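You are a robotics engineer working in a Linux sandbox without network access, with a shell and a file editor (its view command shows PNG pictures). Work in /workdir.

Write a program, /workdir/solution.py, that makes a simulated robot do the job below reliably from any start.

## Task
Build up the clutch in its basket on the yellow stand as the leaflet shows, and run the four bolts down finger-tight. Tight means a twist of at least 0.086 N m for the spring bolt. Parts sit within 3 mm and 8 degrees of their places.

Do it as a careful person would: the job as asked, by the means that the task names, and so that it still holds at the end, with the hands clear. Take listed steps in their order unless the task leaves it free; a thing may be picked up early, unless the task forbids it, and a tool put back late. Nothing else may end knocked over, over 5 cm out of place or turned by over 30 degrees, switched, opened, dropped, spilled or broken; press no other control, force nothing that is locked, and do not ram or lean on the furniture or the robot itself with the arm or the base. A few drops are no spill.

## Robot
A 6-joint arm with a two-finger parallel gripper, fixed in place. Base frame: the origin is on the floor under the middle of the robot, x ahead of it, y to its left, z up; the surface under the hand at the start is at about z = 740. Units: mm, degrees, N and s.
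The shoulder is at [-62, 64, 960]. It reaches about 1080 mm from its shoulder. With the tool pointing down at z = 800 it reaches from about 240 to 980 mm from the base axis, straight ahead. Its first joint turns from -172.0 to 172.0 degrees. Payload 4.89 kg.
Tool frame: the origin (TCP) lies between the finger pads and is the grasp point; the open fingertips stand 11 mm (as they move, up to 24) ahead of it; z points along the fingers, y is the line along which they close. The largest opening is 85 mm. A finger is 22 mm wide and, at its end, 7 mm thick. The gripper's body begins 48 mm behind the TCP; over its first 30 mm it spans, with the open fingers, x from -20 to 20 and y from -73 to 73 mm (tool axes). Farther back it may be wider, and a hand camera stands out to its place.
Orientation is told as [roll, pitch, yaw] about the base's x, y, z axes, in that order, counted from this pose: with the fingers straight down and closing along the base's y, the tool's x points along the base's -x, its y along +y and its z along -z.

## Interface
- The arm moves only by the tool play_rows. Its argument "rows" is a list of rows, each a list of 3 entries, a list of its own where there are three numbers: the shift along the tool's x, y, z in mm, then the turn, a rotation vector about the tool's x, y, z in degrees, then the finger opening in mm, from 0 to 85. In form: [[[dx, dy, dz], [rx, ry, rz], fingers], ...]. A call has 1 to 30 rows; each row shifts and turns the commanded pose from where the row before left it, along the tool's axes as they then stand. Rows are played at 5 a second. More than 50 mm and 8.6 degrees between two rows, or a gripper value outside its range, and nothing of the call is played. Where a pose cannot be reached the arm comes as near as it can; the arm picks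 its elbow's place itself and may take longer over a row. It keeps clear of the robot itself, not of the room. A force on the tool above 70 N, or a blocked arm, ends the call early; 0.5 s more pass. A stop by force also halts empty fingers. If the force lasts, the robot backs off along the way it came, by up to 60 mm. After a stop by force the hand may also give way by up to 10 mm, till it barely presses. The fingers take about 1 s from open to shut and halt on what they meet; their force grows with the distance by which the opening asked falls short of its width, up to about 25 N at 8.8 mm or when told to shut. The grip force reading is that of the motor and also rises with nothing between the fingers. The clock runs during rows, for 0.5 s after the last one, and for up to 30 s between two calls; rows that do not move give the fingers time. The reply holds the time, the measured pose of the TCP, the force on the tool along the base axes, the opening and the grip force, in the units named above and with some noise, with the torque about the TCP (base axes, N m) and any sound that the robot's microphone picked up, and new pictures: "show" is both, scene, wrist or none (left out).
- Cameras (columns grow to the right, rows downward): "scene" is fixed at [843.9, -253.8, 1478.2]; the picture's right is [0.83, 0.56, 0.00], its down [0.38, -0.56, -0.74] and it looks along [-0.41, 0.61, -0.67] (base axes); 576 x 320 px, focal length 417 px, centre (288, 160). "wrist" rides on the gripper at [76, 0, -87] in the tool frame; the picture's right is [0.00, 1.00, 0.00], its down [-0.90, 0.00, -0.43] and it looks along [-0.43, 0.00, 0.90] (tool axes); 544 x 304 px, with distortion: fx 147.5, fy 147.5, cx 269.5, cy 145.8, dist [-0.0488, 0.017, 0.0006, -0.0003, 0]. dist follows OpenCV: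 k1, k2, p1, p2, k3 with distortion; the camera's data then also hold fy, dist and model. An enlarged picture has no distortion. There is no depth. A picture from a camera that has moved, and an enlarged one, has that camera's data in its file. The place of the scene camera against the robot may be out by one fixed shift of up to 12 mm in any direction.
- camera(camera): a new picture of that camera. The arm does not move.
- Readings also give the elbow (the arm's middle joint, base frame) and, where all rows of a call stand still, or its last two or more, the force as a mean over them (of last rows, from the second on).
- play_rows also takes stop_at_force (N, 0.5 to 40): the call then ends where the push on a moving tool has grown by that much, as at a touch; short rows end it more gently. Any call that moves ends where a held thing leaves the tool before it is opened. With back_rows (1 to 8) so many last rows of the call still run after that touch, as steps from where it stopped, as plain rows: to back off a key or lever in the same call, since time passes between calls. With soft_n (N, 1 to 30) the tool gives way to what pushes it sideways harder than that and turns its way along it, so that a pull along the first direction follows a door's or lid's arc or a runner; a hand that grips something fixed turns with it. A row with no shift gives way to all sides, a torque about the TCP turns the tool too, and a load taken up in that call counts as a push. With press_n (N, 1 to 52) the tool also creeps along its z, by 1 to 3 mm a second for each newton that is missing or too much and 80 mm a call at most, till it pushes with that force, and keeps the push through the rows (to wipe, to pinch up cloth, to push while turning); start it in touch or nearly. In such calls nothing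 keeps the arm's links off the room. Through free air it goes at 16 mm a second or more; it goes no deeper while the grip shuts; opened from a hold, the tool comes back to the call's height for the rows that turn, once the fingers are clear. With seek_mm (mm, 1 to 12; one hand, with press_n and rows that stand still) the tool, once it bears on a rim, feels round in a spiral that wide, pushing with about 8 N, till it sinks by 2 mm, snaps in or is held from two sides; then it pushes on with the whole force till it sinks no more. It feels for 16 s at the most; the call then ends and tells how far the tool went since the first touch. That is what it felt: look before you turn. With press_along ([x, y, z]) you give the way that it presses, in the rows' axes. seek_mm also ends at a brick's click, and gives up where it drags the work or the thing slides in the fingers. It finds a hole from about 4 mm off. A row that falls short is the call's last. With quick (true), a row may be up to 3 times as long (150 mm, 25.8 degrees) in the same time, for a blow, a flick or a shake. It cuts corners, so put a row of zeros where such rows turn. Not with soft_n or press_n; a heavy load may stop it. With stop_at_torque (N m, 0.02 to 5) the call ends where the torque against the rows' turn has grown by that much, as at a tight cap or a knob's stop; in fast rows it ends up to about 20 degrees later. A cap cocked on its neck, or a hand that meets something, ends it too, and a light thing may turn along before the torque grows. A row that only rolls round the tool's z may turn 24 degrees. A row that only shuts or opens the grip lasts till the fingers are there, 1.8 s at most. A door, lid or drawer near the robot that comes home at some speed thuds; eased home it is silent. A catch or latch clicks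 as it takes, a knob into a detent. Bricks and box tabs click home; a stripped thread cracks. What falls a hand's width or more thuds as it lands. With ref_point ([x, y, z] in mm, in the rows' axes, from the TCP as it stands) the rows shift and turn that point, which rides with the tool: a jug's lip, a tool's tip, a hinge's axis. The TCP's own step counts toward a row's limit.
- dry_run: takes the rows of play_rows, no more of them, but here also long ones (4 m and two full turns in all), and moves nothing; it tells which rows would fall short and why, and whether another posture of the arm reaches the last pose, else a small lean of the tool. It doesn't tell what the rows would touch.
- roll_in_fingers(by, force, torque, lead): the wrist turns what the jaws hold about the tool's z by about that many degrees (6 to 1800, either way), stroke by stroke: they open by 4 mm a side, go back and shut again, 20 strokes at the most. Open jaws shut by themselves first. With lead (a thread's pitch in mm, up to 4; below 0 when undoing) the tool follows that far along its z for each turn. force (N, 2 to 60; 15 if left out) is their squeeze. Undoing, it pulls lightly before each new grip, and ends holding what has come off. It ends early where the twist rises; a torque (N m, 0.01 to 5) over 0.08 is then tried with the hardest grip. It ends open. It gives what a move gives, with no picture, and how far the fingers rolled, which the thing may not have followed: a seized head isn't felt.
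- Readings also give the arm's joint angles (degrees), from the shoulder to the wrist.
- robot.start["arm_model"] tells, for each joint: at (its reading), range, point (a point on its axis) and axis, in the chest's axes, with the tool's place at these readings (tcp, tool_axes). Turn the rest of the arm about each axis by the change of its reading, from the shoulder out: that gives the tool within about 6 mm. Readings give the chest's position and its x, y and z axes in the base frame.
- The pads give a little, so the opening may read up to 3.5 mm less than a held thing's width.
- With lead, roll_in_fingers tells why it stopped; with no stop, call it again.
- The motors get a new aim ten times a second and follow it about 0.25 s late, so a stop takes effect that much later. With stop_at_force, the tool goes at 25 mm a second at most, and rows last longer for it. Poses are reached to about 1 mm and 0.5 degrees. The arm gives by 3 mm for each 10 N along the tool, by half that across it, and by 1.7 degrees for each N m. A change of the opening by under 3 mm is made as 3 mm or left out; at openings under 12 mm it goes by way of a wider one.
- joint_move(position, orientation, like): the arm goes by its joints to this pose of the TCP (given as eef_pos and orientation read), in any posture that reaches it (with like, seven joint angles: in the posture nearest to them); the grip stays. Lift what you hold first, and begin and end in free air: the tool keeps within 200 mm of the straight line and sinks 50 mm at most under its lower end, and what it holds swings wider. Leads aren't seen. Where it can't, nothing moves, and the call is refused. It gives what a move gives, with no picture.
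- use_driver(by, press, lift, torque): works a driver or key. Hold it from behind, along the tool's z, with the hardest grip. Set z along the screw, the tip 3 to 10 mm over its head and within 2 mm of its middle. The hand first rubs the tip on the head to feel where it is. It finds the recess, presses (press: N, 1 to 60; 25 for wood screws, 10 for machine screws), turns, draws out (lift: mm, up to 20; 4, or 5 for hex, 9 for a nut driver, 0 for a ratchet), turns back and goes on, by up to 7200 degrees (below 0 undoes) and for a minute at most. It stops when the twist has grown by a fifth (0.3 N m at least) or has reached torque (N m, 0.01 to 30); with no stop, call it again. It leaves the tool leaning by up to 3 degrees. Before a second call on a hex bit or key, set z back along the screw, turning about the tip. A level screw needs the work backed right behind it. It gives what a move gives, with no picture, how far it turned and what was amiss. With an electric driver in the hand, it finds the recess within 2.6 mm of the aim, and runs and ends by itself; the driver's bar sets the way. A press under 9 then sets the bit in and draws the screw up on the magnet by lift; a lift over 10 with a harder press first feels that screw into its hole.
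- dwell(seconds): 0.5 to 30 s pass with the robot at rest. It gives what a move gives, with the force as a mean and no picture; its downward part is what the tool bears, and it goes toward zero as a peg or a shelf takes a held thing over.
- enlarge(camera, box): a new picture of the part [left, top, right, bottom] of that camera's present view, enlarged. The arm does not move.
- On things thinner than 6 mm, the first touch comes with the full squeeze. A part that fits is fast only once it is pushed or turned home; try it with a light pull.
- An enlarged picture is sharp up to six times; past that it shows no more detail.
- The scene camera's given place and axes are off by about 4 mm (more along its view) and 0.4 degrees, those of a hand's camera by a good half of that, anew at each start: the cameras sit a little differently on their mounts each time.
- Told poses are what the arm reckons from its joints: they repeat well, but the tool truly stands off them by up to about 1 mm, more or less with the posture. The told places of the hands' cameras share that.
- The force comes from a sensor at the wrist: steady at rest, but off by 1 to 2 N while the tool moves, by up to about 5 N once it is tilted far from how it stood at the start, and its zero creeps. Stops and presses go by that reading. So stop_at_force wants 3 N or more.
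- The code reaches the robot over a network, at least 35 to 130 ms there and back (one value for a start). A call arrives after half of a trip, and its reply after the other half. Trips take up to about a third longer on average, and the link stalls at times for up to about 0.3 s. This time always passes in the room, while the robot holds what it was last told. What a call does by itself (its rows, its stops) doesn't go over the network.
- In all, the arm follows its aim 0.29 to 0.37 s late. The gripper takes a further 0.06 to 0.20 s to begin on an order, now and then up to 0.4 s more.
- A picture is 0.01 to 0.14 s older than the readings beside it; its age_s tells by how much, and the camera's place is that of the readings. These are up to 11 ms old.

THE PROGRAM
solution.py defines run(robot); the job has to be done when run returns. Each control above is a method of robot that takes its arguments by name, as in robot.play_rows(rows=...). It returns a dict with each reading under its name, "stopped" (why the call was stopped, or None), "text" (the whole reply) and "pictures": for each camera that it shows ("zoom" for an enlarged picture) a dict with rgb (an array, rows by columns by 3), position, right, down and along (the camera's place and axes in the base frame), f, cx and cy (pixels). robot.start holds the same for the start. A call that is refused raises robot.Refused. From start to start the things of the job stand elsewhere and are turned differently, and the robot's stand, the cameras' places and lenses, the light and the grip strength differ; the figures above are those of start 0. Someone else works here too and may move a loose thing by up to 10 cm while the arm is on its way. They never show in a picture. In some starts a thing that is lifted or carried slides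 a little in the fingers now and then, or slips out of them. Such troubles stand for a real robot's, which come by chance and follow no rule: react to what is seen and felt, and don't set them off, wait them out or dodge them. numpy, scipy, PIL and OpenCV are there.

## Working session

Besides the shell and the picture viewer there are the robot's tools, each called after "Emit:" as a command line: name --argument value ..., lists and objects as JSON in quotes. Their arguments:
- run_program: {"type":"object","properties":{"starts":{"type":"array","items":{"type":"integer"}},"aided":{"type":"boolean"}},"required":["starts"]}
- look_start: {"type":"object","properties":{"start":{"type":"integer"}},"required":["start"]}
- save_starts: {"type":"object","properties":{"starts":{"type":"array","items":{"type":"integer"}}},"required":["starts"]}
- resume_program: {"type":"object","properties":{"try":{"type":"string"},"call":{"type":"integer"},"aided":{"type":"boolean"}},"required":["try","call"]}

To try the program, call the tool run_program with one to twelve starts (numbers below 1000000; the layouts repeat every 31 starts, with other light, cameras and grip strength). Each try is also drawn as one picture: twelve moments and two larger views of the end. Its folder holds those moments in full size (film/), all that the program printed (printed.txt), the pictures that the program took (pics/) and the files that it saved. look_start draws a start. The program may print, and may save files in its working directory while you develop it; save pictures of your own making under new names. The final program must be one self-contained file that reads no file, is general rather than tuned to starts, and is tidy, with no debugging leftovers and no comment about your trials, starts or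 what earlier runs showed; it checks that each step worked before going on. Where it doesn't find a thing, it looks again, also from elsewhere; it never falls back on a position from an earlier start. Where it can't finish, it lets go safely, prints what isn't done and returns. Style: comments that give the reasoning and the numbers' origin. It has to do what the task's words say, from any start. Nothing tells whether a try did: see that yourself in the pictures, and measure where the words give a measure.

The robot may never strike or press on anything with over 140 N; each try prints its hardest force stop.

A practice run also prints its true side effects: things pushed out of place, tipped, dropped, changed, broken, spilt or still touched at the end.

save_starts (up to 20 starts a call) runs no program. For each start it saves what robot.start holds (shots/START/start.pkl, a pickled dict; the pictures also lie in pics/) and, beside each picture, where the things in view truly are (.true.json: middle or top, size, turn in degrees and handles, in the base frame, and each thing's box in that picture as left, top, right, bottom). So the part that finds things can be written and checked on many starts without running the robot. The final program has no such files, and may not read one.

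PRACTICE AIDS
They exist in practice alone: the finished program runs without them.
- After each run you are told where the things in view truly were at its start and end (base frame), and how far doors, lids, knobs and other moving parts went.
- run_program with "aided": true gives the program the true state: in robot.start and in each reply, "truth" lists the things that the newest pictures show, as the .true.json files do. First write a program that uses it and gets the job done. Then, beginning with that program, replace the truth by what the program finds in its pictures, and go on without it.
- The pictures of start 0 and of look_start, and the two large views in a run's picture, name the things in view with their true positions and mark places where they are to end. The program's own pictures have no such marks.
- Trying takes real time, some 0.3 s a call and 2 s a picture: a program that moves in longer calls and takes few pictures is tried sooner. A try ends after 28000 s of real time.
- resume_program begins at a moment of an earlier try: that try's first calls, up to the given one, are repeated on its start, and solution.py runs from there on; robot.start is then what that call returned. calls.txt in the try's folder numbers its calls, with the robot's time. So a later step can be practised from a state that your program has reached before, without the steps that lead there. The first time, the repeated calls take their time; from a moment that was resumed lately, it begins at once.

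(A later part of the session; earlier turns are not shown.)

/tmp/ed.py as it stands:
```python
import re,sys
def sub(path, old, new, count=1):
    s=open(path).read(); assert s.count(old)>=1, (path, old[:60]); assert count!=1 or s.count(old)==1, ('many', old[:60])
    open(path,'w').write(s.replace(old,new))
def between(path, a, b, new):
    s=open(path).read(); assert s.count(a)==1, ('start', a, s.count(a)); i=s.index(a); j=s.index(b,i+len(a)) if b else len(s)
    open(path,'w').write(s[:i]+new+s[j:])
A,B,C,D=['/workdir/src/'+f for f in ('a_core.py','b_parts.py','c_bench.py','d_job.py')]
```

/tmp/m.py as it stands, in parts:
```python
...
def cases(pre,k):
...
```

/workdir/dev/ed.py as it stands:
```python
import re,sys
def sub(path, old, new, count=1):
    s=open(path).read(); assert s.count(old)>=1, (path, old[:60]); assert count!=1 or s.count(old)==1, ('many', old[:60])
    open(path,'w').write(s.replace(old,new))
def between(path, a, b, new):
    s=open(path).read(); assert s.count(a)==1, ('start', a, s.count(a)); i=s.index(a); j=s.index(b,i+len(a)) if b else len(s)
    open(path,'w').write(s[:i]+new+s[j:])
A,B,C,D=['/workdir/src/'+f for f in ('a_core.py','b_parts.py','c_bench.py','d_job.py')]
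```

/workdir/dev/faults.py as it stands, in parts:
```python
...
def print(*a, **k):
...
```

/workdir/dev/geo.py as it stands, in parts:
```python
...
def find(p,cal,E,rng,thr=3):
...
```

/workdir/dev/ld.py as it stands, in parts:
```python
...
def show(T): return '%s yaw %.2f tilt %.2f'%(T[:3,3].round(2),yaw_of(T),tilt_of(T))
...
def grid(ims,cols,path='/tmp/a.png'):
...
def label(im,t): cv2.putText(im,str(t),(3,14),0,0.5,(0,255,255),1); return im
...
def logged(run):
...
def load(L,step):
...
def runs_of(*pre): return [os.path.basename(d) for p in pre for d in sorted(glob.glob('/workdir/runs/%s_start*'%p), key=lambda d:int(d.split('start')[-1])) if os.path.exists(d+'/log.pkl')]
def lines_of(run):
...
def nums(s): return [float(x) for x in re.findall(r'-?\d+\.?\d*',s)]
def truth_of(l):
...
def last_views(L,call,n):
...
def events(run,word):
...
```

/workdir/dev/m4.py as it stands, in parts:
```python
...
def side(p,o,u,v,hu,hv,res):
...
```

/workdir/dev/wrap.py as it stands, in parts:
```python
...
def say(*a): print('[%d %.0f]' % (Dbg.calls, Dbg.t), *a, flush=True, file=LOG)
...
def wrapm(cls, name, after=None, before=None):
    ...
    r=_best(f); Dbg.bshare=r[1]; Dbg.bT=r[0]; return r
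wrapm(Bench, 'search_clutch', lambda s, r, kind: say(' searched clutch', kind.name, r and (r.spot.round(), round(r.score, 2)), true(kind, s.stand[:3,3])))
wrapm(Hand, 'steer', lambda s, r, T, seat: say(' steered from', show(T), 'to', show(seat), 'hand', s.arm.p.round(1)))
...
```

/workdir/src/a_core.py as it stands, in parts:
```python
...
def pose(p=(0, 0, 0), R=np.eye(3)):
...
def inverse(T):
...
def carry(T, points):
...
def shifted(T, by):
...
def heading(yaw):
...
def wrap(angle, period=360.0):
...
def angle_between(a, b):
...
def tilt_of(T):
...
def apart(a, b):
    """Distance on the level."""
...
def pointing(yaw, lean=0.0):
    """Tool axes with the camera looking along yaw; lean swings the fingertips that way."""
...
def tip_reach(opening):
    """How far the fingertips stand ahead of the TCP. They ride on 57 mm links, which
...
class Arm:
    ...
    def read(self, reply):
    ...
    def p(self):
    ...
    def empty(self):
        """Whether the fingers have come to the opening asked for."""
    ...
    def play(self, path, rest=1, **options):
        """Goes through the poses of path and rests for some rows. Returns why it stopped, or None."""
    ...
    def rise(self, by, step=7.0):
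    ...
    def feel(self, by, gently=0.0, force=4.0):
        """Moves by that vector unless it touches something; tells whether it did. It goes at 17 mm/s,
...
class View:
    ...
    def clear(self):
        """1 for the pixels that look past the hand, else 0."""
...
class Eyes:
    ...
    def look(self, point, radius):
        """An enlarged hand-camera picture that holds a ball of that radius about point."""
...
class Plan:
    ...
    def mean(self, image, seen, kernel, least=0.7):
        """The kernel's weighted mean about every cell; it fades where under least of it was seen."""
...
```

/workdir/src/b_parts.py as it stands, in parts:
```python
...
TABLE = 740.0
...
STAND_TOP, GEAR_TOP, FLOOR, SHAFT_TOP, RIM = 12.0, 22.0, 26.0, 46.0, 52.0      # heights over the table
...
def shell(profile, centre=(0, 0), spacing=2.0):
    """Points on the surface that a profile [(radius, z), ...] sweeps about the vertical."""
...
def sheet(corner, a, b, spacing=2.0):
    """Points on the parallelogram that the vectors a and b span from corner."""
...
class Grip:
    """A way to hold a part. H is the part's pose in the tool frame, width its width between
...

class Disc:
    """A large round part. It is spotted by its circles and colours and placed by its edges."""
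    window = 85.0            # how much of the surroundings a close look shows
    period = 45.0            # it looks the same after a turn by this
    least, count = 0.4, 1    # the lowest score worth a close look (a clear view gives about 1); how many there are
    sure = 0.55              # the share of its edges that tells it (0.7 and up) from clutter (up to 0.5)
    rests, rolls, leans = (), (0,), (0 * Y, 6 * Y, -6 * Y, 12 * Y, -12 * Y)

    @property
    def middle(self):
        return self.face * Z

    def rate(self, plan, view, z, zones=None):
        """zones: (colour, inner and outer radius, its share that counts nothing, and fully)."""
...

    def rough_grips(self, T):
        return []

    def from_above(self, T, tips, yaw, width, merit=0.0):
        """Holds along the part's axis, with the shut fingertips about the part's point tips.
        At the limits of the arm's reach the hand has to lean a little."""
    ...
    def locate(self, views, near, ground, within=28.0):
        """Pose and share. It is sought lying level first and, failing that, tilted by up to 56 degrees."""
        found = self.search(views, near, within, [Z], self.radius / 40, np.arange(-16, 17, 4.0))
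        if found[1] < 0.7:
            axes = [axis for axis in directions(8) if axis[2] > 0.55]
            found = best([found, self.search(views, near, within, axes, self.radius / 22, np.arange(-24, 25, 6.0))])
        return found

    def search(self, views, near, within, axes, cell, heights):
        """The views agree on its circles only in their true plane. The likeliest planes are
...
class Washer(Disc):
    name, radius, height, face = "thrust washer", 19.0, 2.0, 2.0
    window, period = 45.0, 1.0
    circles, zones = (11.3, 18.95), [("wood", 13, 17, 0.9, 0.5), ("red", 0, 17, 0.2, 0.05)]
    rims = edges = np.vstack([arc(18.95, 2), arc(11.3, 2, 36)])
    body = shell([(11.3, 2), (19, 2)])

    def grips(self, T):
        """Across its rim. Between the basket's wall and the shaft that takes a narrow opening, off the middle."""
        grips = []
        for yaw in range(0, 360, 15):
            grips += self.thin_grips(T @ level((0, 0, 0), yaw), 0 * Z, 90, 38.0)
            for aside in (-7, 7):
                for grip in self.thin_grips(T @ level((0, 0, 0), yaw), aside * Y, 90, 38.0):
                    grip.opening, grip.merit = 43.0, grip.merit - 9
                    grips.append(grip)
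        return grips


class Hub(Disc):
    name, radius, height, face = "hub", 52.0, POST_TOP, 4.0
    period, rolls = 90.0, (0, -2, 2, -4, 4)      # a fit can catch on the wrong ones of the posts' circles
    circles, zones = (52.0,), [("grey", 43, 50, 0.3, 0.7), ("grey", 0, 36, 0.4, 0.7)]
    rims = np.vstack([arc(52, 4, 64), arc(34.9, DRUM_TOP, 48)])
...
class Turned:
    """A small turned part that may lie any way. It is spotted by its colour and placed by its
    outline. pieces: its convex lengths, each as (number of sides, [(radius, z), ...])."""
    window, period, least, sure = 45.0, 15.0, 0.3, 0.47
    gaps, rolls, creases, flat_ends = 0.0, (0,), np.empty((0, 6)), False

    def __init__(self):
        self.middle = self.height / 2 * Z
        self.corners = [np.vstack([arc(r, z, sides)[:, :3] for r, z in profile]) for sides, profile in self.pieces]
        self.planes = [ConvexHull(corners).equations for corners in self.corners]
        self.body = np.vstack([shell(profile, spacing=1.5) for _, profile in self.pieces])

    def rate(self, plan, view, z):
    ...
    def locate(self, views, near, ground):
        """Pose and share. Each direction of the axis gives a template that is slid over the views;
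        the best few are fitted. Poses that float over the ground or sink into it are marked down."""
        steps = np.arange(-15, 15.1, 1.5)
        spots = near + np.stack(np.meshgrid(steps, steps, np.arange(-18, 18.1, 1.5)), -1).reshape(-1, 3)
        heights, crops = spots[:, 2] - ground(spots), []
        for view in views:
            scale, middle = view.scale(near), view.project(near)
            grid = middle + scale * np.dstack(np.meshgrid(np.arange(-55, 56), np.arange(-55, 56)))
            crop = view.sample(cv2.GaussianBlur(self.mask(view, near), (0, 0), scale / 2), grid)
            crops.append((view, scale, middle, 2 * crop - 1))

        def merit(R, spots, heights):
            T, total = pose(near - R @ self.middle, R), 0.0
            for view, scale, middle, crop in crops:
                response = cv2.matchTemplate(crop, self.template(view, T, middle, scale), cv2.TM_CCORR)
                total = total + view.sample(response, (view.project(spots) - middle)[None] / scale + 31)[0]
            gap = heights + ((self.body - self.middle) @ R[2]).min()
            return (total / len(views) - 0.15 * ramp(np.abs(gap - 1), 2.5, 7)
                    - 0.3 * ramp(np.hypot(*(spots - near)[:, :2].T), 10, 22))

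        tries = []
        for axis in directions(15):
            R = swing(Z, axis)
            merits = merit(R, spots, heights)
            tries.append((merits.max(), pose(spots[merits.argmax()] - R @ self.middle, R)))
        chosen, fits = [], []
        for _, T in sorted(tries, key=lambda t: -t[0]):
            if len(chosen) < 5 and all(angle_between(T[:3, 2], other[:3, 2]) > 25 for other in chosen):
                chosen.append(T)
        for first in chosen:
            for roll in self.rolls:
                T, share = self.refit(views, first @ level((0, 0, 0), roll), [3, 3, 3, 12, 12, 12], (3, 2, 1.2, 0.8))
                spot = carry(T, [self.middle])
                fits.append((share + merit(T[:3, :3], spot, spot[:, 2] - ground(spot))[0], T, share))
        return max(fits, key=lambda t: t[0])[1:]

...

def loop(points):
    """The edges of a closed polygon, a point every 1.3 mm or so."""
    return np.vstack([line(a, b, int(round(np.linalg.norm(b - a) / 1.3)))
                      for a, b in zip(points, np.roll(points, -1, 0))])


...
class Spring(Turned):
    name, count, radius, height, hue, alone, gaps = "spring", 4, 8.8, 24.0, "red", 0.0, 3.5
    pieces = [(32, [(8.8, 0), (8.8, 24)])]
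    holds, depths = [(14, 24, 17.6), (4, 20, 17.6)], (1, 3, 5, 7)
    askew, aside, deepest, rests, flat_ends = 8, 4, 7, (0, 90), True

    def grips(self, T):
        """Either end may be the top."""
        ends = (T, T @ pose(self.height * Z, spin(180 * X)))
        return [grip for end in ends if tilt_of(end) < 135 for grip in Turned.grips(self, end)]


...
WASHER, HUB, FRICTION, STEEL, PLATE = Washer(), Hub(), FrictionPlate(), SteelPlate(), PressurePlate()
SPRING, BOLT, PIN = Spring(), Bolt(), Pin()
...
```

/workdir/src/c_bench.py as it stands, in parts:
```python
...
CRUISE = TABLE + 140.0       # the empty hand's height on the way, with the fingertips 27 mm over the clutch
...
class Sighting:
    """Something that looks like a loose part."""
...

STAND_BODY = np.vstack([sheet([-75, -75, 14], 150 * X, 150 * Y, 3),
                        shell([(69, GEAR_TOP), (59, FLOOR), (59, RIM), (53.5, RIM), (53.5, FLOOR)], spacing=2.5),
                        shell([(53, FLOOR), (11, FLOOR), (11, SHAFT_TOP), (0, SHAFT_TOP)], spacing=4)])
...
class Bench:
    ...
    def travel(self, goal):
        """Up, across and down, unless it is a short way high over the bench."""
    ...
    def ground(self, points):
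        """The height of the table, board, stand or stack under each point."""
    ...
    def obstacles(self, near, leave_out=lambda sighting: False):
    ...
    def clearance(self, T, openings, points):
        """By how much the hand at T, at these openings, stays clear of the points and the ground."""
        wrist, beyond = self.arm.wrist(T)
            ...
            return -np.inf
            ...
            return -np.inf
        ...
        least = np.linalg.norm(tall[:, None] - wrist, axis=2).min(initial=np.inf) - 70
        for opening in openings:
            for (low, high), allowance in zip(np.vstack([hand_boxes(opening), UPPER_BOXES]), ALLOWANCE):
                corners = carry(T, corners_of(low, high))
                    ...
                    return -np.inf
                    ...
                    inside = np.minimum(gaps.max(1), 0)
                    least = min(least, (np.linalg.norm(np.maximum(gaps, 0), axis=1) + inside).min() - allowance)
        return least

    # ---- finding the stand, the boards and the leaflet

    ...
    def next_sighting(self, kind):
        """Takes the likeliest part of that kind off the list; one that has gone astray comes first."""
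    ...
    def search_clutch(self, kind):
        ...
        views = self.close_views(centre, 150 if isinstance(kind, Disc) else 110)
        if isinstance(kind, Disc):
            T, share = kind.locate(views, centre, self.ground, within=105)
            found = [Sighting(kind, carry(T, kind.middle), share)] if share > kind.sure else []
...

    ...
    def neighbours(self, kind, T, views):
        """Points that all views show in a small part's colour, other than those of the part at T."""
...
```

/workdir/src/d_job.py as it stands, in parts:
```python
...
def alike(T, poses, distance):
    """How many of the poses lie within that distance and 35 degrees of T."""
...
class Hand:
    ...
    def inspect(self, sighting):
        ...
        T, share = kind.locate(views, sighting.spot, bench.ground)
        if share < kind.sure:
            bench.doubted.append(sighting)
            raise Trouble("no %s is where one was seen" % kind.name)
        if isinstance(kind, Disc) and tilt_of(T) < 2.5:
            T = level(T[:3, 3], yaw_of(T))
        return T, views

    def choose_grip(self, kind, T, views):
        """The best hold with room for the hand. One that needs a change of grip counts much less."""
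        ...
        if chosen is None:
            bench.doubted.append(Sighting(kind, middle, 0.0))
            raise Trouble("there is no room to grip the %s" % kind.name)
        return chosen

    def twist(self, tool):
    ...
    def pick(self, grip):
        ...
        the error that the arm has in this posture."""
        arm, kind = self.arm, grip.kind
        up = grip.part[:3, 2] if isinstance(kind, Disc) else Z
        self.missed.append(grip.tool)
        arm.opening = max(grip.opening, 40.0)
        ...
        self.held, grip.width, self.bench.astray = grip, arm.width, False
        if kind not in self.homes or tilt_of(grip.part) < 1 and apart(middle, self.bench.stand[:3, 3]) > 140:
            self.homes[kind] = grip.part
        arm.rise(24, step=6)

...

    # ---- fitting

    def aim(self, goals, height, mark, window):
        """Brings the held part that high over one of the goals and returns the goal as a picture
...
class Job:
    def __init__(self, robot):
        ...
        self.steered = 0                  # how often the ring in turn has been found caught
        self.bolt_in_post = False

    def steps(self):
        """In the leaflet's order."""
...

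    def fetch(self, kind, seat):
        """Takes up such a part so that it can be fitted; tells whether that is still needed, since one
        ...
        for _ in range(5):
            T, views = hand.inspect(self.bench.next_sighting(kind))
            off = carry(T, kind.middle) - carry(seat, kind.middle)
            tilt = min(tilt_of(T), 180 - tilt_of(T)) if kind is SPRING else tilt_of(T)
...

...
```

View /tmp/a.png

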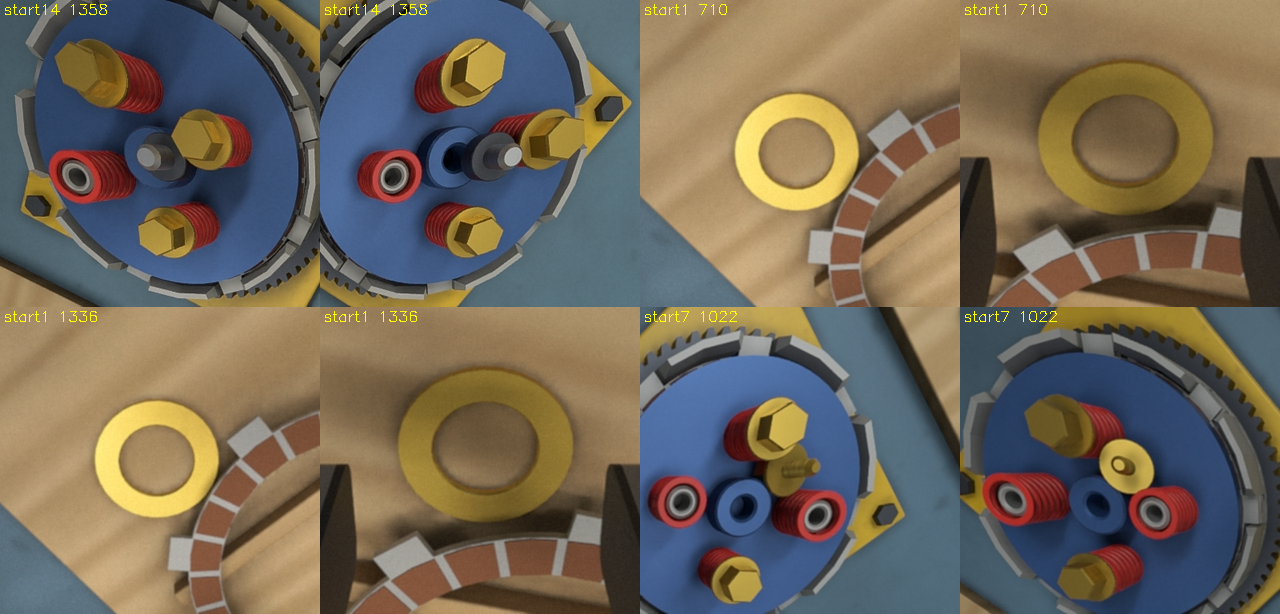

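```bash
cd /workdir; export OMP_NUM_THREADS=1; sed -i "s|^def rundir(run): return .*|def rundir(run): return '/workdir/runs/'+run if os.path.isdir('/workdir/runs/'+run) else sorted(glob.glob('/workdir/runs/%s*'%run))[-1]|" dev/ld.py
cat > dev/cases.py <<'P'
exec(open('/workdir/dev/ld.py').read())
_L={}
def case(run,step,call,n=3):
    if run not in _L: _L.clear(); _L[run]=logged(run)
    L=_L[run]; job=load(L,step); b=job.bench; vs=last_views(L,call,n)
    out=[]
    for v in vs:
        b.eyes.look=lambda *a,v=v: v
        out.append(b.look(None,None))
    return job,out
def clutch_cases(word='locate',kinds=('spring','bolt','lifter pin','thrust washer'),pre=('019','020','023')):
    for run in runs_of(*pre):
        c=np.array(nums([l for l in lines_of(run) if '] cal ' in l][0].split('cal')[1])[:2]); done=set()
        for step,call,l in events(run,word):
            name=l.split(' [')[0].split(' (')[0].split(' None')[0]; t=truth_of(l)
            if name in kinds and t and step not in done:
                near=np.array(nums(l.split('TRUE')[0])[:2]) if word=='locate' else t['c'][:2]
                if np.abs(t['c'][:2]-c).max()<100 and apart(near,t['c'])<22 and t['z'][0]>745:
                    done.add(step); yield run,step,call,name,near,t,apart(t['c'],c),l
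P
python3 - <<'P'
exec(open('dev/cases.py').read())
for run,step,call,name,near,t,r,l in clutch_cases():
    m=re.search(r' t(\S+) mid \[(.*?)\] (\S+)',l)
    nxt=[x for x in lines_of(run) if x.startswith('[%d '%call)][-1]
    print(run,step,call,name[:6],'r%.0f z%.0f t%.0f'%(r,t['c'][2],t['tilt']),'| err',(np.array(nums(m[2]))-t['c']).round(),m[1],m[3],'|',nxt.split(']',1)[1][:32])
P
```

```text
019_start3 11 335 spring r26 z805 t0 | err [-1. -0.  0.] 0.2 0.99 |   locate spring [ 23. 659.] -> [
019_start3 19 851 lifter r1 z806 t0 | err [-0.  0. -0.] 0.7 0.98 |   locate lifter pin [ 22. 632.] 
019_start7 13 396 spring r44 z801 t90 | err [-0.  0.  1.] 89.4 0.95 |   grip yaw -33 lean 40 w17.6 sea
019_start16 12 388 spring r25 z805 t0 | err [-0.  0.  0.] 0.4 1.00 |   locate spring [442. 582.] -> [
019_start17 2 65 thrust r47 z782 t57 | err [-2.  0.  0.] 53.7 0.77 |  TROUBLE there is no room to gri
019_start18 12 357 spring r25 z805 t0 | err [0. 0. 0.] 0.6 1.00 |   locate spring [355. 396.] -> [
019_start19 13 480 spring r26 z805 t0 | err [-1.  0.  0.] 0.5 1.00 |   locate spring [-13. 657.] -> [
020_start1 13 610 spring r83 z760 t90 | err [ 1. -0.  0.] 90.9 0.90 |   grip yaw 87 lean -20 w17.6 sea
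020_start1 14 710 spring r16 z818 t42 | err [ 2. -4. -6.] 29.1 0.37 |  TROUBLE no spring is where one 
020_start1 19 1336 lifter r35 z804 t180 | err [ 1. -0. -1.] 178.4 0.78 |  TROUBLE there is no room to gri
020_start4 11 368 spring r44 z801 t90 | err [-1.  1.  1.] 89.5 1.00 |   grip yaw -58 lean -0 w17.6 sea
020_start4 17 1001 bolt r25 z816 t0 | err [  7. -19. -16.] 63.3 0.59 |  TROUBLE there is no room to gri
020_start4 18 1091 bolt r25 z816 t0 | err [  7. -19. -16.] 62.4 0.60 |  TROUBLE there is no room to gri
020_start7 12 479 spring r44 z805 t180 | err [-0. -0.  0.] 0.7 1.00 |   grip yaw 60 lean -0 w17.6 seat
020_start7 14 661 spring r20 z805 t0 | err [-0.  0.  1.] 1.1 0.64 |   grip yaw 90 lean -0 w17.6 seat
020_start7 16 877 bolt r1 z815 t103 | err [-0.  0.  1.] 105.1 0.68 |  TROUBLE there is no room to gri
020_start7 17 1022 bolt r20 z807 t164 | err [-1. -0.  1.] 173.9 0.60 |  TROUBLE there is no room to gri
020_start7 18 1131 bolt r21 z806 t180 | err [7. 3. 0.] 31.7 0.41 |  TROUBLE no bolt is where one wa
020_start7 19 1240 lifter r18 z804 t118 | err [-1.  1.  0.] 116.8 0.66 |  TROUBLE there is no room to gri
023_start2 2 107 thrust r61 z781 t75 | err [  4.  -5. -15.] 40.0 0.32 |  TROUBLE no thrust washer is whe
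023_start5 2 63 thrust r100 z752 t5 | err [ 0. -1. -1.] 5.0 0.71 |   grip yaw -0 lean 5 w38.0 seat 
023_start14 19 1358 lifter r8 z818 t180 | err [ -1.   1. -10.] 2.6 0.61 |  TROUBLE there is no room to gri
```

```bash
cd /workdir; export OMP_NUM_THREADS=1; python3 - <<'P'
exec(open('/workdir/dev/ed.py').read())
between(B,"    def rough_grips(self, T):\n        \"\"\"Holds on the part's middle","def loop(points):","""    def rough_grips(self, T):
        return pinches(self, T)


""")
sub(B,"class Disc:\n",'''def pinches(kind, T):
    """Holds on whatever of a small part sticks out, good enough to carry it to a better place as it lies.
    The pads have to cover a widest place, with its two sides facing each other, or it would squirt out."""
    grips, middle = [], carry(T, kind.middle)
    for yaw, lean in product(range(0, 360, 15), (0, -30, 30, -45, 42, -58)):
        R = pointing(yaw, lean)
        body = (carry(T, kind.body) - middle) @ R
        for aside, depth in product((0, -5, 5, -9, 9, -13, 13), (5, 3, 1.5, -2, -5, -7.5)):
            within = np.minimum(11 - np.abs(body[:, 0] - aside), depth - body[:, 2])
            held = body[within > 1.2]
            width = np.ptp(held[:, 1]) if len(held) else 0
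            if width > 5 and np.ptp(body[within > -0.8, 1]) < width + 0.6:
                left, right = (held[side > side.max() - 0.3].mean(0) for side in (-held[:, 1], held[:, 1]))
                skew = np.hypot(*(right - left)[[0, 2]]) / width
                if skew < 0.5:
                    tool = pose(middle + R @ [aside, (left[1] + right[1]) / 2, depth - tip_reach(width)], R)
                    merit = 0.3 * depth - 0.2 * abs(aside) - 3 * skew - 0.01 * abs(lean)
                    grips.append(Grip(kind, T, tool, width, width + 6, merit, for_seat=False, rough=True))
    return grips


class Disc:
''')
sub(B,"gaps, rolls, creases, flat_ends = 0.0, (0,), np.empty((0, 6)), False","gaps, rolls, creases = 0.0, (0,), np.empty((0, 6))")
sub(B,"askew, aside, deepest, rests, flat_ends = 8, 4, 7, (0, 90), True","askew, aside, deepest, rests = 8, 4, 7, (0, 90)")
sub(B,"""                    grips.append(grip)
        return grips


class Hub""","""                    grips.append(grip)
        return grips

    def rough_grips(self, T):
        return pinches(self, T) if tilt_of(T) > 25 else []


class Hub""")
sub(B,"    body = shell([(11.3, 2), (19, 2)])\n","    body = shell([(11.3, 2), (19, 2), (19, 0)], spacing=1.2)\n")
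P
cat > /tmp/t.py <<'P'
exec(open('dev/cases.py').read())
import time
for run,step,call,name,near,t,r,l in clutch_cases():
    if (run,step) not in (('019_start17',2),('020_start1',19),('020_start4',17),('020_start7',16),('020_start7',17),('020_start7',19),('019_start7',13)): continue
    job,vs=case(run,step,call); kind=K[name]; b=job.bench
    mid=np.array(nums(re.search(r'mid \[(.*?)\]',l)[1]))
    T,s=kind.locate(vs,mid,b.ground); t0=time.time()
    try:
        g=job.hand.choose_grip(kind,T,vs); m=carry(T,kind.middle)
        print(run,step,name,show(T),'%.2f'%s,'| rough',g.rough,'w %.1f'%g.width,'lean %.0f'%np.degrees(np.arctan2(-g.tool[2,0],-g.tool[2,2])),carry(inverse(g.tool),m).round(1),'%.0fs'%(time.time()-t0))
    except Trouble as e:
        m=carry(T,kind.middle); nb=b.neighbours(kind,T,vs); ob=b.obstacles(m,lambda s: apart(s.spot,m)<33)
        gs=kind.grips(T)+kind.rough_grips(T)
        print(run,step,name,show(T),'%.2f'%s,e,len(gs),'nb',len(nb),'best w/o nb %.1f'%max(b.clearance(g.tool,(g.width,g.opening),ob) for g in gs),'%.0fs'%(time.time()-t0))
P
python3 /tmp/t.py
```

```text
019_start7 13 spring [311.66 434.55 802.15] yaw 1.13 tilt 90.90 0.94 | rough False w 17.6 lean 40 [ 0.7  0.  25.8] 2s
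019_start17 2 thrust washer [-65.7  662.89 781.95] yaw -0.13 tilt 53.53 0.75 there is no room to grip the thrust washer 1556 nb 0 best w/o nb -2.4 33s
020_start1 19 lifter pin [380.86 521.45 814.17] yaw -74.51 tilt 178.52 0.78 | rough True w 16.0 lean -0 [-9.   0.  19.2] 21s
020_start4 17 bolt [563.02 266.12 794.32] yaw 2.81 tilt 63.49 0.59 there is no room to grip the bolt 2493 nb 0 best w/o nb -3.1 76s
020_start7 16 bolt [373.63 441.92 818.93] yaw 47.66 tilt 105.10 0.68 | rough True w 26.3 lean -45 [-13.   -0.8  22.2] 69s
020_start7 17 bolt [340.74 446.81 821.1 ] yaw 162.28 tilt 172.29 0.62 | rough True w 6.1 lean 30 [13.  -1.  29.3] 71s
020_start7 19 lifter pin [374.06 452.39 809.31] yaw 0.91 tilt 117.58 0.67 there is no room to grip the lifter pin 2441 nb 0 best w/o nb -2.8 87s
```

```bash
cd /workdir; export OMP_NUM_THREADS=1; python3 - <<'P'
exec(open('/workdir/dev/ed.py').read())
# ground prior
sub(B,"""        heights, crops = spots[:, 2] - ground(spots), []
""","""        floors, crops = ground(spots), []
""")
sub(B,"def merit(R, spots, heights):","def merit(R, spots, floors):")
sub(B,"""            gap = heights + ((self.body - self.middle) @ R[2]).min()
""","""            gap = spots[:, 2] + ((self.body - self.middle) @ R[2]).min() - floors
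            gap[(floors > TABLE + RIM) & (gap > 1)] = 1      # on the pressure plate it may rest on other parts
""")
sub(B,"merits = merit(R, spots, heights)","merits = merit(R, spots, floors)")
sub(B,"spot, spot[:, 2] - ground(spot))[0]","spot, ground(spot))[0]")
# clearance speed
sub(C,"""        for opening in openings:
            for (low, high), allowance""","""        local = local[(np.abs(local[:, :2]) < 125).all(1) & (local[:, 2] < 37)]
        for opening in openings:
            for (low, high), allowance""")
sub(C,"""inside).min() - allowance)
""","""inside).min() - allowance)
                if least < -1:
                    return least
""")
sub(C,"""STAND_BODY = np.vstack([sheet([-75, -75, 14], 150 * X, 150 * Y, 3),
""","""STAND_BODY = np.vstack([sheet([-75, -75, 13], 150 * X, 150 * Y, 3),
                        *[shell([(6, 17), (0, 17)], screw) for screw in product((-64, 64), repeat=2)],
""")
P
cat > /tmp/t.py <<'P'
exec(open('dev/cases.py').read())
import time
for run,step,call,name,near,t,r,l in clutch_cases():
    if name=='thrust washer' or (name=='spring' and t['tilt'] in (0,180) and step!=14): continue
    job,vs=case(run,step,call); kind=K[name]; b=job.bench
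    ss=[e for e in events(run,'searched clutch') if e[1]<call]; sp=np.array(nums(ss[-1][2].split('TRUE')[0].replace('float64',''))[:3]) if ss else t['c']
    if len(sp)<3 or apart(sp,near)>3: sp=t['c']
    T,s=kind.locate(vs,sp,b.ground); print(run,step,name,(carry(T,kind.middle)-t['c']).round(),'t %.0f/%.0f'%(tilt_of(T),t['tilt']),'%.2f'%s)
L=logged('020_start1'); ims=[]
for run,step,call in (('020_start1',14,710),('020_start4',17,1001),('020_start7',19,1240),('023_start2',2,107)):
    job,vs=case(run,step,call)
    ims+=[label(bgr(v)[:,112:432].copy(),run[4:]) for v in vs[::2]]
grid(ims,4)
P
python3 /tmp/t.py
```

```text
019_start3 19 lifter pin [-0. -0. -0.] t 1/0 0.98
019_start7 13 spring [-0. -0.  1.] t 89/90 0.95
020_start1 13 spring [ 1. -0.  0.] t 89/90 0.90
020_start1 14 spring [ 1. -0.  0.] t 42/42 0.72
020_start1 19 lifter pin [ 1. -0. -1.] t 179/180 0.79
020_start4 11 spring [-1.  1.  1.] t 90/90 1.00
020_start4 17 bolt [  6. -20. -16.] t 69/0 0.52
020_start4 18 bolt [  6. -19. -16.] t 61/0 0.57
020_start7 14 spring [-0.  0.  1.] t 1/0 0.64
020_start7 16 bolt [-0.  0.  1.] t 105/103 0.68
020_start7 17 bolt [-1. -0.  1.] t 171/164 0.62
020_start7 18 bolt [13. -2. 11.] t 116/180 0.70
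020_start7 19 lifter pin [-1.  1.  0.] t 118/118 0.65
023_start14 19 lifter pin [ 2. -2. -9.] t 43/180 0.54
```

View /tmp/a.png

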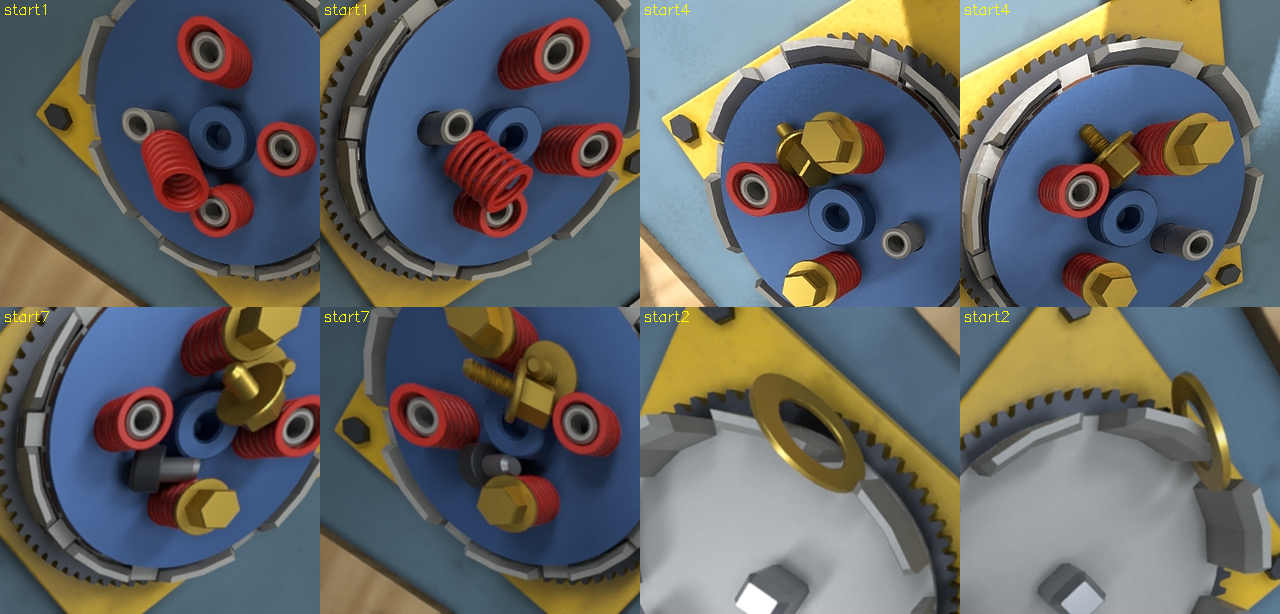

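```bash
cd /workdir; export OMP_NUM_THREADS=1; python3 - <<'P'
exec(open('/workdir/dev/ed.py').read())
sub(B,"""tilted by up to 56 degrees.\"\"\"""","""tilted.\"\"\"""")
sub(B,"if axis[2] > 0.55]","if angle_between(axis, Z) < self.steepest]")
sub(B,"""    sure = 0.55 ""","""    steepest = 57            # leaning on the basket
    sure = 0.55 """)
sub(B,"    window, period = 45.0, 1.0\n","    window, period, steepest = 45.0, 1.0, 81\n")
sub(D,"""        if share < kind.sure:
            bench.doubted.append(sighting)
""","""        if share < kind.sure:
            bench.doubted.append(sighting)
            if kind.radius < 20 and sighting.score > 0.6 and apart(sighting.spot, bench.stand[:3, 3]) < 70:
                self.nudge(sighting.spot, sighting.spot[2] + 10)      # it is there, but half hidden
""")
sub(D,"""            bench.doubted.append(Sighting(kind, middle, 0.0))
""","""            bench.doubted.append(Sighting(kind, middle, 0.0))
            if kind.radius < 20:
                self.nudge(middle, carry(T, kind.body)[:, 2].max())
""")
sub(D,"""        if isinstance(kind, Disc):
            hover = self.handiest""","""        if isinstance(kind, Disc) and not grip.rough:
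            hover = self.handiest""")
sub(D,"""        if kind not in self.homes or tilt_of(grip.part) < 1 and apart(middle, self.bench.stand[:3, 3]) > 140:
""","""        if kind not in self.homes or not grip.beyond and not tilt_of(grip.part) and apart(middle, stand) > 140:
""")
sub(D,"""        arm, kind = self.arm, grip.kind
        up = grip.part[:3, 2] if isinstance(kind, Disc) else Z
""","""        arm, kind, stand = self.arm, grip.kind, self.bench.stand[:3, 3]
        up = grip.part[:3, 2] if isinstance(kind, Disc) and not grip.rough else Z
""")
sub(D,"""    # ---- fitting

""",'''    # ---- freeing a part that has fallen where it can't be gripped or seen

    def push(self, path):
        """Comes down with the fingers shut and strokes along path, as long as that takes little force."""
        arm = self.arm
        arm.opening = 0.0
        self.missed.append(path[0])
        self.bench.travel(shifted(path[0], 30 * Z))
        if not arm.feel(-30 * Z):
            arm.play(path, stop_at_force=8)
        arm.rise(CRUISE - arm.p[2], step=12)

    def nudge(self, spot, top):
        """Pushes a small part at spot, which reaches up to top, toward the side with the most room."""
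        bench, azimuth, options = self.bench, self.arm.azimuth(spot), []
        points = bench.obstacles(spot, lambda s: apart(s.spot, spot) < 12)
        around = cKDTree(points[points[:, 2] > spot[2] - 3, :2])
        for yaw, turn, depth, back in product(range(0, 360, 30), (0, 90), (3, 6, 10), (28, 21)):
            way, R = heading(yaw), pointing(azimuth + wrap(yaw + turn - azimuth, 180))
            path = [pose([*(spot + d * way)[:2], top - depth + tip_reach(0)], R) for d in np.linspace(-back, 14, 11)]
            ahead = around.query((spot + np.outer((10, 20, 30), way))[:, :2])[0].min()
            options.append((depth + min(ahead, 12) + back / 2 - 8 * alike(path[0], self.missed, 12), path))
        for _, path in sorted(options, key=lambda option: -option[0]):
            if all(bench.clearance(T, [0.0], points) > 0 for T in path[::2]):
                self.push(path)
                bench.doubted = []
                return

    def sweep(self):
        """Brass can't be told from the yellow stand, nor the pin from the dark gear. This wipes
        round the basket, over the gear and then over the stand's screws, to push off what lies there."""
        bench, centre = self.bench, self.bench.stand[:3, 3]
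        points, azimuth = bench.obstacles(centre, lambda s: True), self.arm.azimuth(centre)
        for (radius, z), side in product(((73, GEAR_TOP + 2.5), (84, STAND_TOP + 7)), (1, -1)):
            path = [pose(centre + side * radius * heading(yaw) + (z + tip_reach(0)) * Z, pointing(yaw))
                    for yaw in azimuth + np.arange(-100, 101, 3)]
            if all(bench.clearance(T, [0.0], points) > 0 for T in path[::3]):
                self.push(path)

    # ---- fitting

''')
sub(D,"""            T, views = hand.inspect(self.bench.next_sighting(kind))
""","""            T, views = self.find(kind)
""")
sub(D,"""    def fetch(self, kind, seat):""",'''    def find(self, kind):
        """The pose of a loose part of that kind, and views of it. Where the bench keeps
        failing to show one, the clutch is searched too, and then the stand is swept."""
        if self.searches % 5 == 4 and kind in (WASHER, BOLT, PIN):
            self.hand.sweep()
        self.bench.astray |= self.searches > 1
        self.searches += 1
        found = self.hand.inspect(self.bench.next_sighting(kind))
        self.searches = 0
        return found

    def fetch(self, kind, seat):''')
sub(D,"""        self.bolt_in_post = False

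    def steps""","""        self.searches = 0                 # how often in a row the part in turn has been sought in vain
        self.bolt_in_post = False

    def steps""")
P
cat > /tmp/t.py <<'P'
exec(open('dev/cases.py').read())
import time
def push(s,path):
    c=s.bench.stand[:3,3]; d=path[-1][:3,3]-path[0][:3,3]
    print('   push from',(path[0][:3,3]-[*c[:2],tip_reach(0)]).round(),'by',d.round(),len(path))
Hand.push=push
for run,step,call,name,near,t,r,l in clutch_cases():
    if (run,step) not in (('019_start17',2),('020_start4',17),('020_start7',19),('023_start2',2),('023_start14',19),('020_start1',14)): continue
    job,vs=case(run,step,call); kind=K[name]; b=job.bench
    mid=t['c'] if run!='020_start4' else np.array([571,279,802.])
    t0=time.time(); T,s=kind.locate(vs,mid+[3,-3,2],b.ground);  print(run,step,name,(carry(T,kind.middle)-b.stand[:3,3]*[1,1,0]).round(),'t%.0f %.2f'%(tilt_of(T),s),'%.0fs'%(time.time()-t0)); t0=time.time()
    try:
        g=job.hand.choose_grip(kind,T,vs); m=carry(T,kind.middle)
        print('   rough',g.rough,'w %.1f'%g.width,'lean %.0f'%np.degrees(np.arctan2(-g.tool[2,0],-g.tool[2,2])),carry(inverse(g.tool),m).round(1),'%.0fs'%(time.time()-t0))
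    except Trouble as e: print('  ',e,'%.0fs'%(time.time()-t0))
    if step>14: job.hand.sweep()
P
python3 /tmp/t.py
```

```text
019_start17 2 thrust washer [-46. -11. 784.] t57 0.79 60s
   push from [-60. -35. 794.] by [21. 36.  0.] 11
   there is no room to grip the thrust washer 2s
020_start1 14 spring [ 18.  -3. 818.] t42 0.72 0s
   rough False w 17.6 lean -42 [-3.  -0.  26.2] 1s
020_start4 17 bolt [-19. -18. 800.] t68 0.52 1s
   there is no room to grip the bolt 6s
   push from [  9. -83. 759.] by [-44. 160.   0.] 67
   push from [ -9.  83. 759.] by [  44. -160.    0.] 67
020_start7 19 lifter pin [ 18.  -1. 807.] t143 0.48 1s
   there is no room to grip the lifter pin 6s
   push from [ 44. -72. 759.] by [-107.  127.    0.] 67
   push from [-44.  72. 759.] by [ 107. -127.    0.] 67
023_start2 2 thrust washer [-58. -16. 779.] t72 0.48 57s
   rough True w 34.6 lean -0 [ 0.   0.5 18. ] 2s
023_start14 19 lifter pin [ -4.   5. 809.] t30 0.55 1s
   there is no room to grip the lifter pin 9s
   push from [ 26. -68. 764.] by [-72. 125.   0.] 67
   push from [-26.  68. 764.] by [  72. -125.    0.] 67
   push from [ 30. -78. 759.] by [-83. 144.   0.] 67
   push from [-30.  78. 759.] by [  83. -144.    0.] 67
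```

```bash
cd /workdir; export OMP_NUM_THREADS=1; python3 - <<'P'
exec(open('/workdir/dev/ed.py').read())
sub(D,"((73, GEAR_TOP + 2.5), (84, STAND_TOP + 7))","((74, GEAR_TOP + 4), (84, STAND_TOP + 7))")
sub(B,"product((0, -5, 5, -9, 9, -13, 13), (5, 3, 1.5, -2, -5, -7.5))","product((0, -5, 5, -9, 9, -13, 13, -17, 17), (5, 3, 1.5, -2, -5, -7.5))")
P
cat > dev/mid.py <<'P'
_run=Job.run
def jrun(self):
    a=self.arm; a.read(a.robot.start); a.aim=a.T; a.opening=a.width; self.searches=0; self.bench.astray=self.bench.outdated=True
    _run(self)
Job.run=jrun
TRIES=9
P
cat >> dev/wrap.py <<'P'
wrapm(Hand, 'push', lambda s, r, path: say(' PUSHED', len(path), 'from', path[0][:3,3].round(), 'to', path[-1][:3,3].round(), 'ended', s.arm.p.round()))
P
cat dev/build.py; grep -n "GAVE UP\|Stopped" runs/019_start18/log.txt runs/019_start18/printed.txt | cut -c1-150; tail -12 runs/019_start18/log.txt | cut -c1-120; grep STEP runs/019_start18/log.txt | tail -1; dev/fl.sh 019_start17 2 | sed -n 4,10p;  python3 dev/build.py last=3 resume=019_start17:2 extra=dev/mid.py
```

```text
#!/usr/bin/env python3
# build.py [final] | [last=N] [resume=run:step] [extra=file]
import sys,glob,pickle,base64,zlib
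a=dict(x.split('=') if '=' in x else (x,1) for x in sys.argv[1:])
s=''.join(open(f).read() for f in sorted(glob.glob('/workdir/src/*.py')))
if 'final' not in a:
    s+=open('/workdir/dev/wrap.py').read(); R=None
    if 'resume' in a:
        run,step=a['resume'].split(':'); d=sorted(glob.glob('/workdir/runs/%s*'%run))[-1]
        b=pickle.load(open(d+'/log.pkl','rb'))['states'][int(step)]
        R=(int(step),base64.b64encode(zlib.compress(b)).decode()); print(d,'call',pickle.loads(b)['calls'])
    s+='LAST=%s\nRESUME=%r\n'%(a.get('last',99),R)
    if 'extra' in a: s+=open(a['extra']).read()
open('/workdir/solution.py','w').write(s); compile(s,'s','exec'); print(len(s))
runs/019_start18/printed.txt:13:Stopped, as no bolt is in sight. Not done: fit a bolt and run it down, fit the lifter pin.
[752 1920] survey bolt(-212,557 0.29) lift(660,255 0.66) leaflet
[759 1937]  locate bolt [-212.  558.] -> [-205.1  555.7  745.2] y-6.1 t47.7 mid [-208.1  564.7  753.8] 0.20 TRUE [323.0,
[759 1937] TROUBLE no bolt is where one was seen | last best ('[356.2 397.1 802.8] y-142.8 t0.3', np.float64(0.94))
[774 1962] survey bolt(-66,510 0.38) lift(659,254 0.61) leaflet
[781 1981]  locate bolt [-67. 510.] -> [-71.5 510.3 742.1] y20.7 t47.5 mid [-76.7 518.1 750.8] 0.11 TRUE [323.0, 319.0, 
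[781 1981] TROUBLE no bolt is where one was seen | last best ('[356.2 397.1 802.8] y-142.8 t0.3', np.float64(0.94))
[795 2004] survey bolt(-135,471 0.37) lift(661,254 0.83) leaflet
[802 2022]  locate bolt [-135.  472.] -> [-131.9  489.6  744.8] y25.1 t49.8 mid [-131.5  479.9  753. ] 0.15 TRUE [323.0,
[802 2022] TROUBLE no bolt is where one was seen | last best ('[356.2 397.1 802.8] y-142.8 t0.3', np.float64(0.94))
[816 2045] survey lift(660,254 0.66) leaflet
[816 2045] TROUBLE no bolt is in sight | last best ('[356.2 397.1 802.8] y-142.8 t0.3', np.float64(0.94))
[819 2054] END
[691 1807] == STEP 18 fit a bolt and run it down cpu 133
45 picked w38.1
47 in hand moved [ 2.46 -0.09 0.23] [ 0.1 -0.7 -0. ] share 0.97 at [-18.5 672 812] TRUE [-18.0, 673, 812] y34.0 t0
47 aim off [ 0.29 -0.18 0. ] share 0.86
47 FAULT thrust washer aside
47 by [-37.16 -9.25 0. ]
59 widelocate thrust washer [-18. 674] -> [-68.8 662 776] y0.2 t22.1 0.65 TRUE [-63.0, 663, 782] y50.0 t57
59 searched clutch thrust washer (([-68., 662, 778]), (0.65)) TRUE [-63.0, 663, 782] y50.0 t57
/workdir/runs/019_start17 call 31
611577
```

Emit:
resume_program --try "019_start17" --call 65 --aided true

```text
start 17: the program ran to its end; ended at 324 s after 63 calls; force stops 0; side effects: none; picture: runs/025_start17/film.png
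truly, at the start (base frame, mm): clutch basket middle [-16.0, 674.0, 766.0], turned 34.0 degrees; thrust washer middle [-129.0, 423.0, 758.0], turned 45.0 degrees; clutch hub middle [63.0, 455.0, 771.0], turned 51.0 degrees; friction plate middle [-129.0, 317.0, 758.0], turned 45.0 degrees; steel plate middle [348.0, 793.0, 758.0], turned 45.0 degrees; friction plate middle [-235.0, 423.0, 758.0], turned 45.0 degrees; steel plate middle [242.0, 899.0, 758.0], turned 45.0 degrees; friction plate middle [-129.0, 529.0, 758.0], turned 45.0 degrees; pressure plate middle [136.0, 793.0, 760.0], turned 45.0 degrees; lifter pin middle [273.0, 702.0, 760.0], turned 133.0 degrees; clutch spring middle [394.0, 701.0, 748.0], turned -127.0 degrees; clutch spring middle [96.0, 565.0, 752.0], turned -165.0 degrees; clutch spring middle [186.0, 589.0, 752.0], turned -152.0 degrees; clutch spring middle [220.0, 762.0, 761.0], turned 153.0 degrees; spring bolt middle [291.0, 736.0, 759.0], turned -99.0 degrees; spring bolt middle [208.0, 721.0, 764.0], turned 45.0 degrees
truly, at the end (base frame, mm): clutch basket middle [-16.0, 674.0, 766.0], turned 34.0 degrees; thrust washer middle [-17.0, 673.0, 767.0], turned 103.0 degrees; clutch hub middle [63.0, 455.0, 771.0], turned 51.0 degrees; friction plate middle [-129.0, 317.0, 758.0], turned 45.0 degrees; steel plate middle [348.0, 793.0, 758.0], turned 45.0 degrees; friction plate middle [-235.0, 423.0, 758.0], turned 45.0 degrees; steel plate middle [242.0, 899.0, 758.0], turned 45.0 degrees; friction plate middle [-129.0, 529.0, 758.0], turned 45.0 degrees; pressure plate middle [136.0, 793.0, 760.0], turned 45.0 degrees; lifter pin middle [273.0, 702.0, 760.0], turned 133.0 degrees; clutch spring middle [394.0, 701.0, 748.0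], turned -127.0 degrees; clutch spring middle [96.0, 565.0, 752.0], turned -165.0 degrees; clutch spring middle [186.0, 589.0, 752.0], turned -152.0 degrees; clutch spring middle [220.0, 762.0, 761.0], turned 153.0 degrees; spring bolt middle [291.0, 736.0, 759.0], turned -99.0 degrees; spring bolt middle [208.0, 721.0, 764.0], turned 45.0 degrees
Trying again: there is no room to grip the thrust washer.
Trying again: the part slipped out of the fingers.
```

```bash
cd /workdir; grep -v survey runs/025_start17/log.txt | cut -c1-170; python3 dev/build.py last=19 resume=019_start18:18 extra=dev/mid.py
```

```text
[31 0] == STEP 2 fit the thrust washer cpu 0
[37 165]  widelocate thrust washer [-18. 674.] -> [-68.7 662.8 776.6] y-0.4 t20.3 mid [-68.3 662.7 777.5] 0.63 TRUE [-63.0, 663.0, 782.0] y50.0 t57 z[761.0, 804.0]
[37 165]  searched clutch thrust washer (array([-68., 663., 778.]), np.float64(0.63)) TRUE [-63.0, 663.0, 782.0] y50.0 t57 z[761.0, 804.0]
[43 203]  locate thrust washer [-68. 663.] -> [-65.7 663.  782. ] y-4.5 t53.4 mid [-64.9 663.1 782.6] 0.76 TRUE [-63.0, 663.0, 782.0] y50.0 t57 z[761.0, 804.0]
[47 244]  PUSHED 11 from [-88. 677. 817.] to [-52. 656. 817.] ended [-53. 657. 880.]
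[47 244] TROUBLE there is no room to grip the thrust washer | last best ('[-65.7 663.  782. ] y-4.5 t53.4', np.float64(0.76))
[56 257]  widelocate thrust washer [-18. 674.] -> [-48.  661.7 765.8] y0.0 t1.2 mid [-48.  661.7 766.8] 0.98 TRUE [-47.0, 662.0, 767.0] y45.0 t0 z[766.0, 768.0]
[56 257]  searched clutch thrust washer (array([-48., 662., 768.]), np.float64(0.98)) TRUE [-47.0, 662.0, 767.0] y45.0 t0 z[766.0, 768.0]
[62 267]  locate thrust washer [-48. 662.] -> [-48.2 662.1 766.8] y4.5 t0.3 mid [-48.2 662.1 767.8] 0.85 TRUE [-47.0, 662.0, 767.0] y45.0 t0 z[766.0, 768.0]
[62 267]  grip yaw 20 lean -0 w38.0 seat True merit -13.0 H [ 7.   0.  23.2] askew 0
[70 285]  picked w38.1
[72 289]   in hand moved [ 0.76 -0.01  0.22] [-0. -0.  0.] share 0.94 at [-18.9 676.3 812.4] TRUE [-18.0, 677.0, 811.0] y104.0 t0 z[810.0, 812.0]
[72 289]   aim off [ 0.12 -0.24 -0.  ] share 0.79
[75 294] STOPPED stopped in row 7: the held thing left the tool; the commande [-16.1, 682.1, 796.4] of 16 since pick 9.2
[75 294] TROUBLE the part slipped out of the fingers | last best ('[-18.9 676.3 811.4] y-11.4 t0.2', np.float64(0.94))
[83 306]  widelocate thrust washer [-18. 674.] -> [-17.8 673.  766.2] y-0.0 t2.6 mid [-17.9 673.  767.2] 0.88 TRUE [-17.0, 673.0, 767.0] y103.0 t0 z[766.0, 768.0]
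[83 306]  searched clutch thrust washer (array([-18., 673., 768.]), np.float64(0.88)) TRUE [-17.0, 673.0, 767.0] y103.0 t0 z[766.0, 768.0]
[89 315]  locate thrust washer [-18. 673.] -> [-18.1 673.3 766.2] y-0.0 t1.4 mid [-18.2 673.4 767.2] 0.75 TRUE [-17.0, 673.0, 767.0] y103.0 t0 z[766.0, 768.0]
[93 322]  confirmed thrust washer [-18.  673.3 767.1] y33.0 t0.5 0.90 off [-0.8 -0.4  0.6] TRUE [-17.0, 673.0, 767.0] y103.0 t0 z[766.0, 768.0]
[94 324] END
/workdir/runs/019_start18 call 691
650171
```

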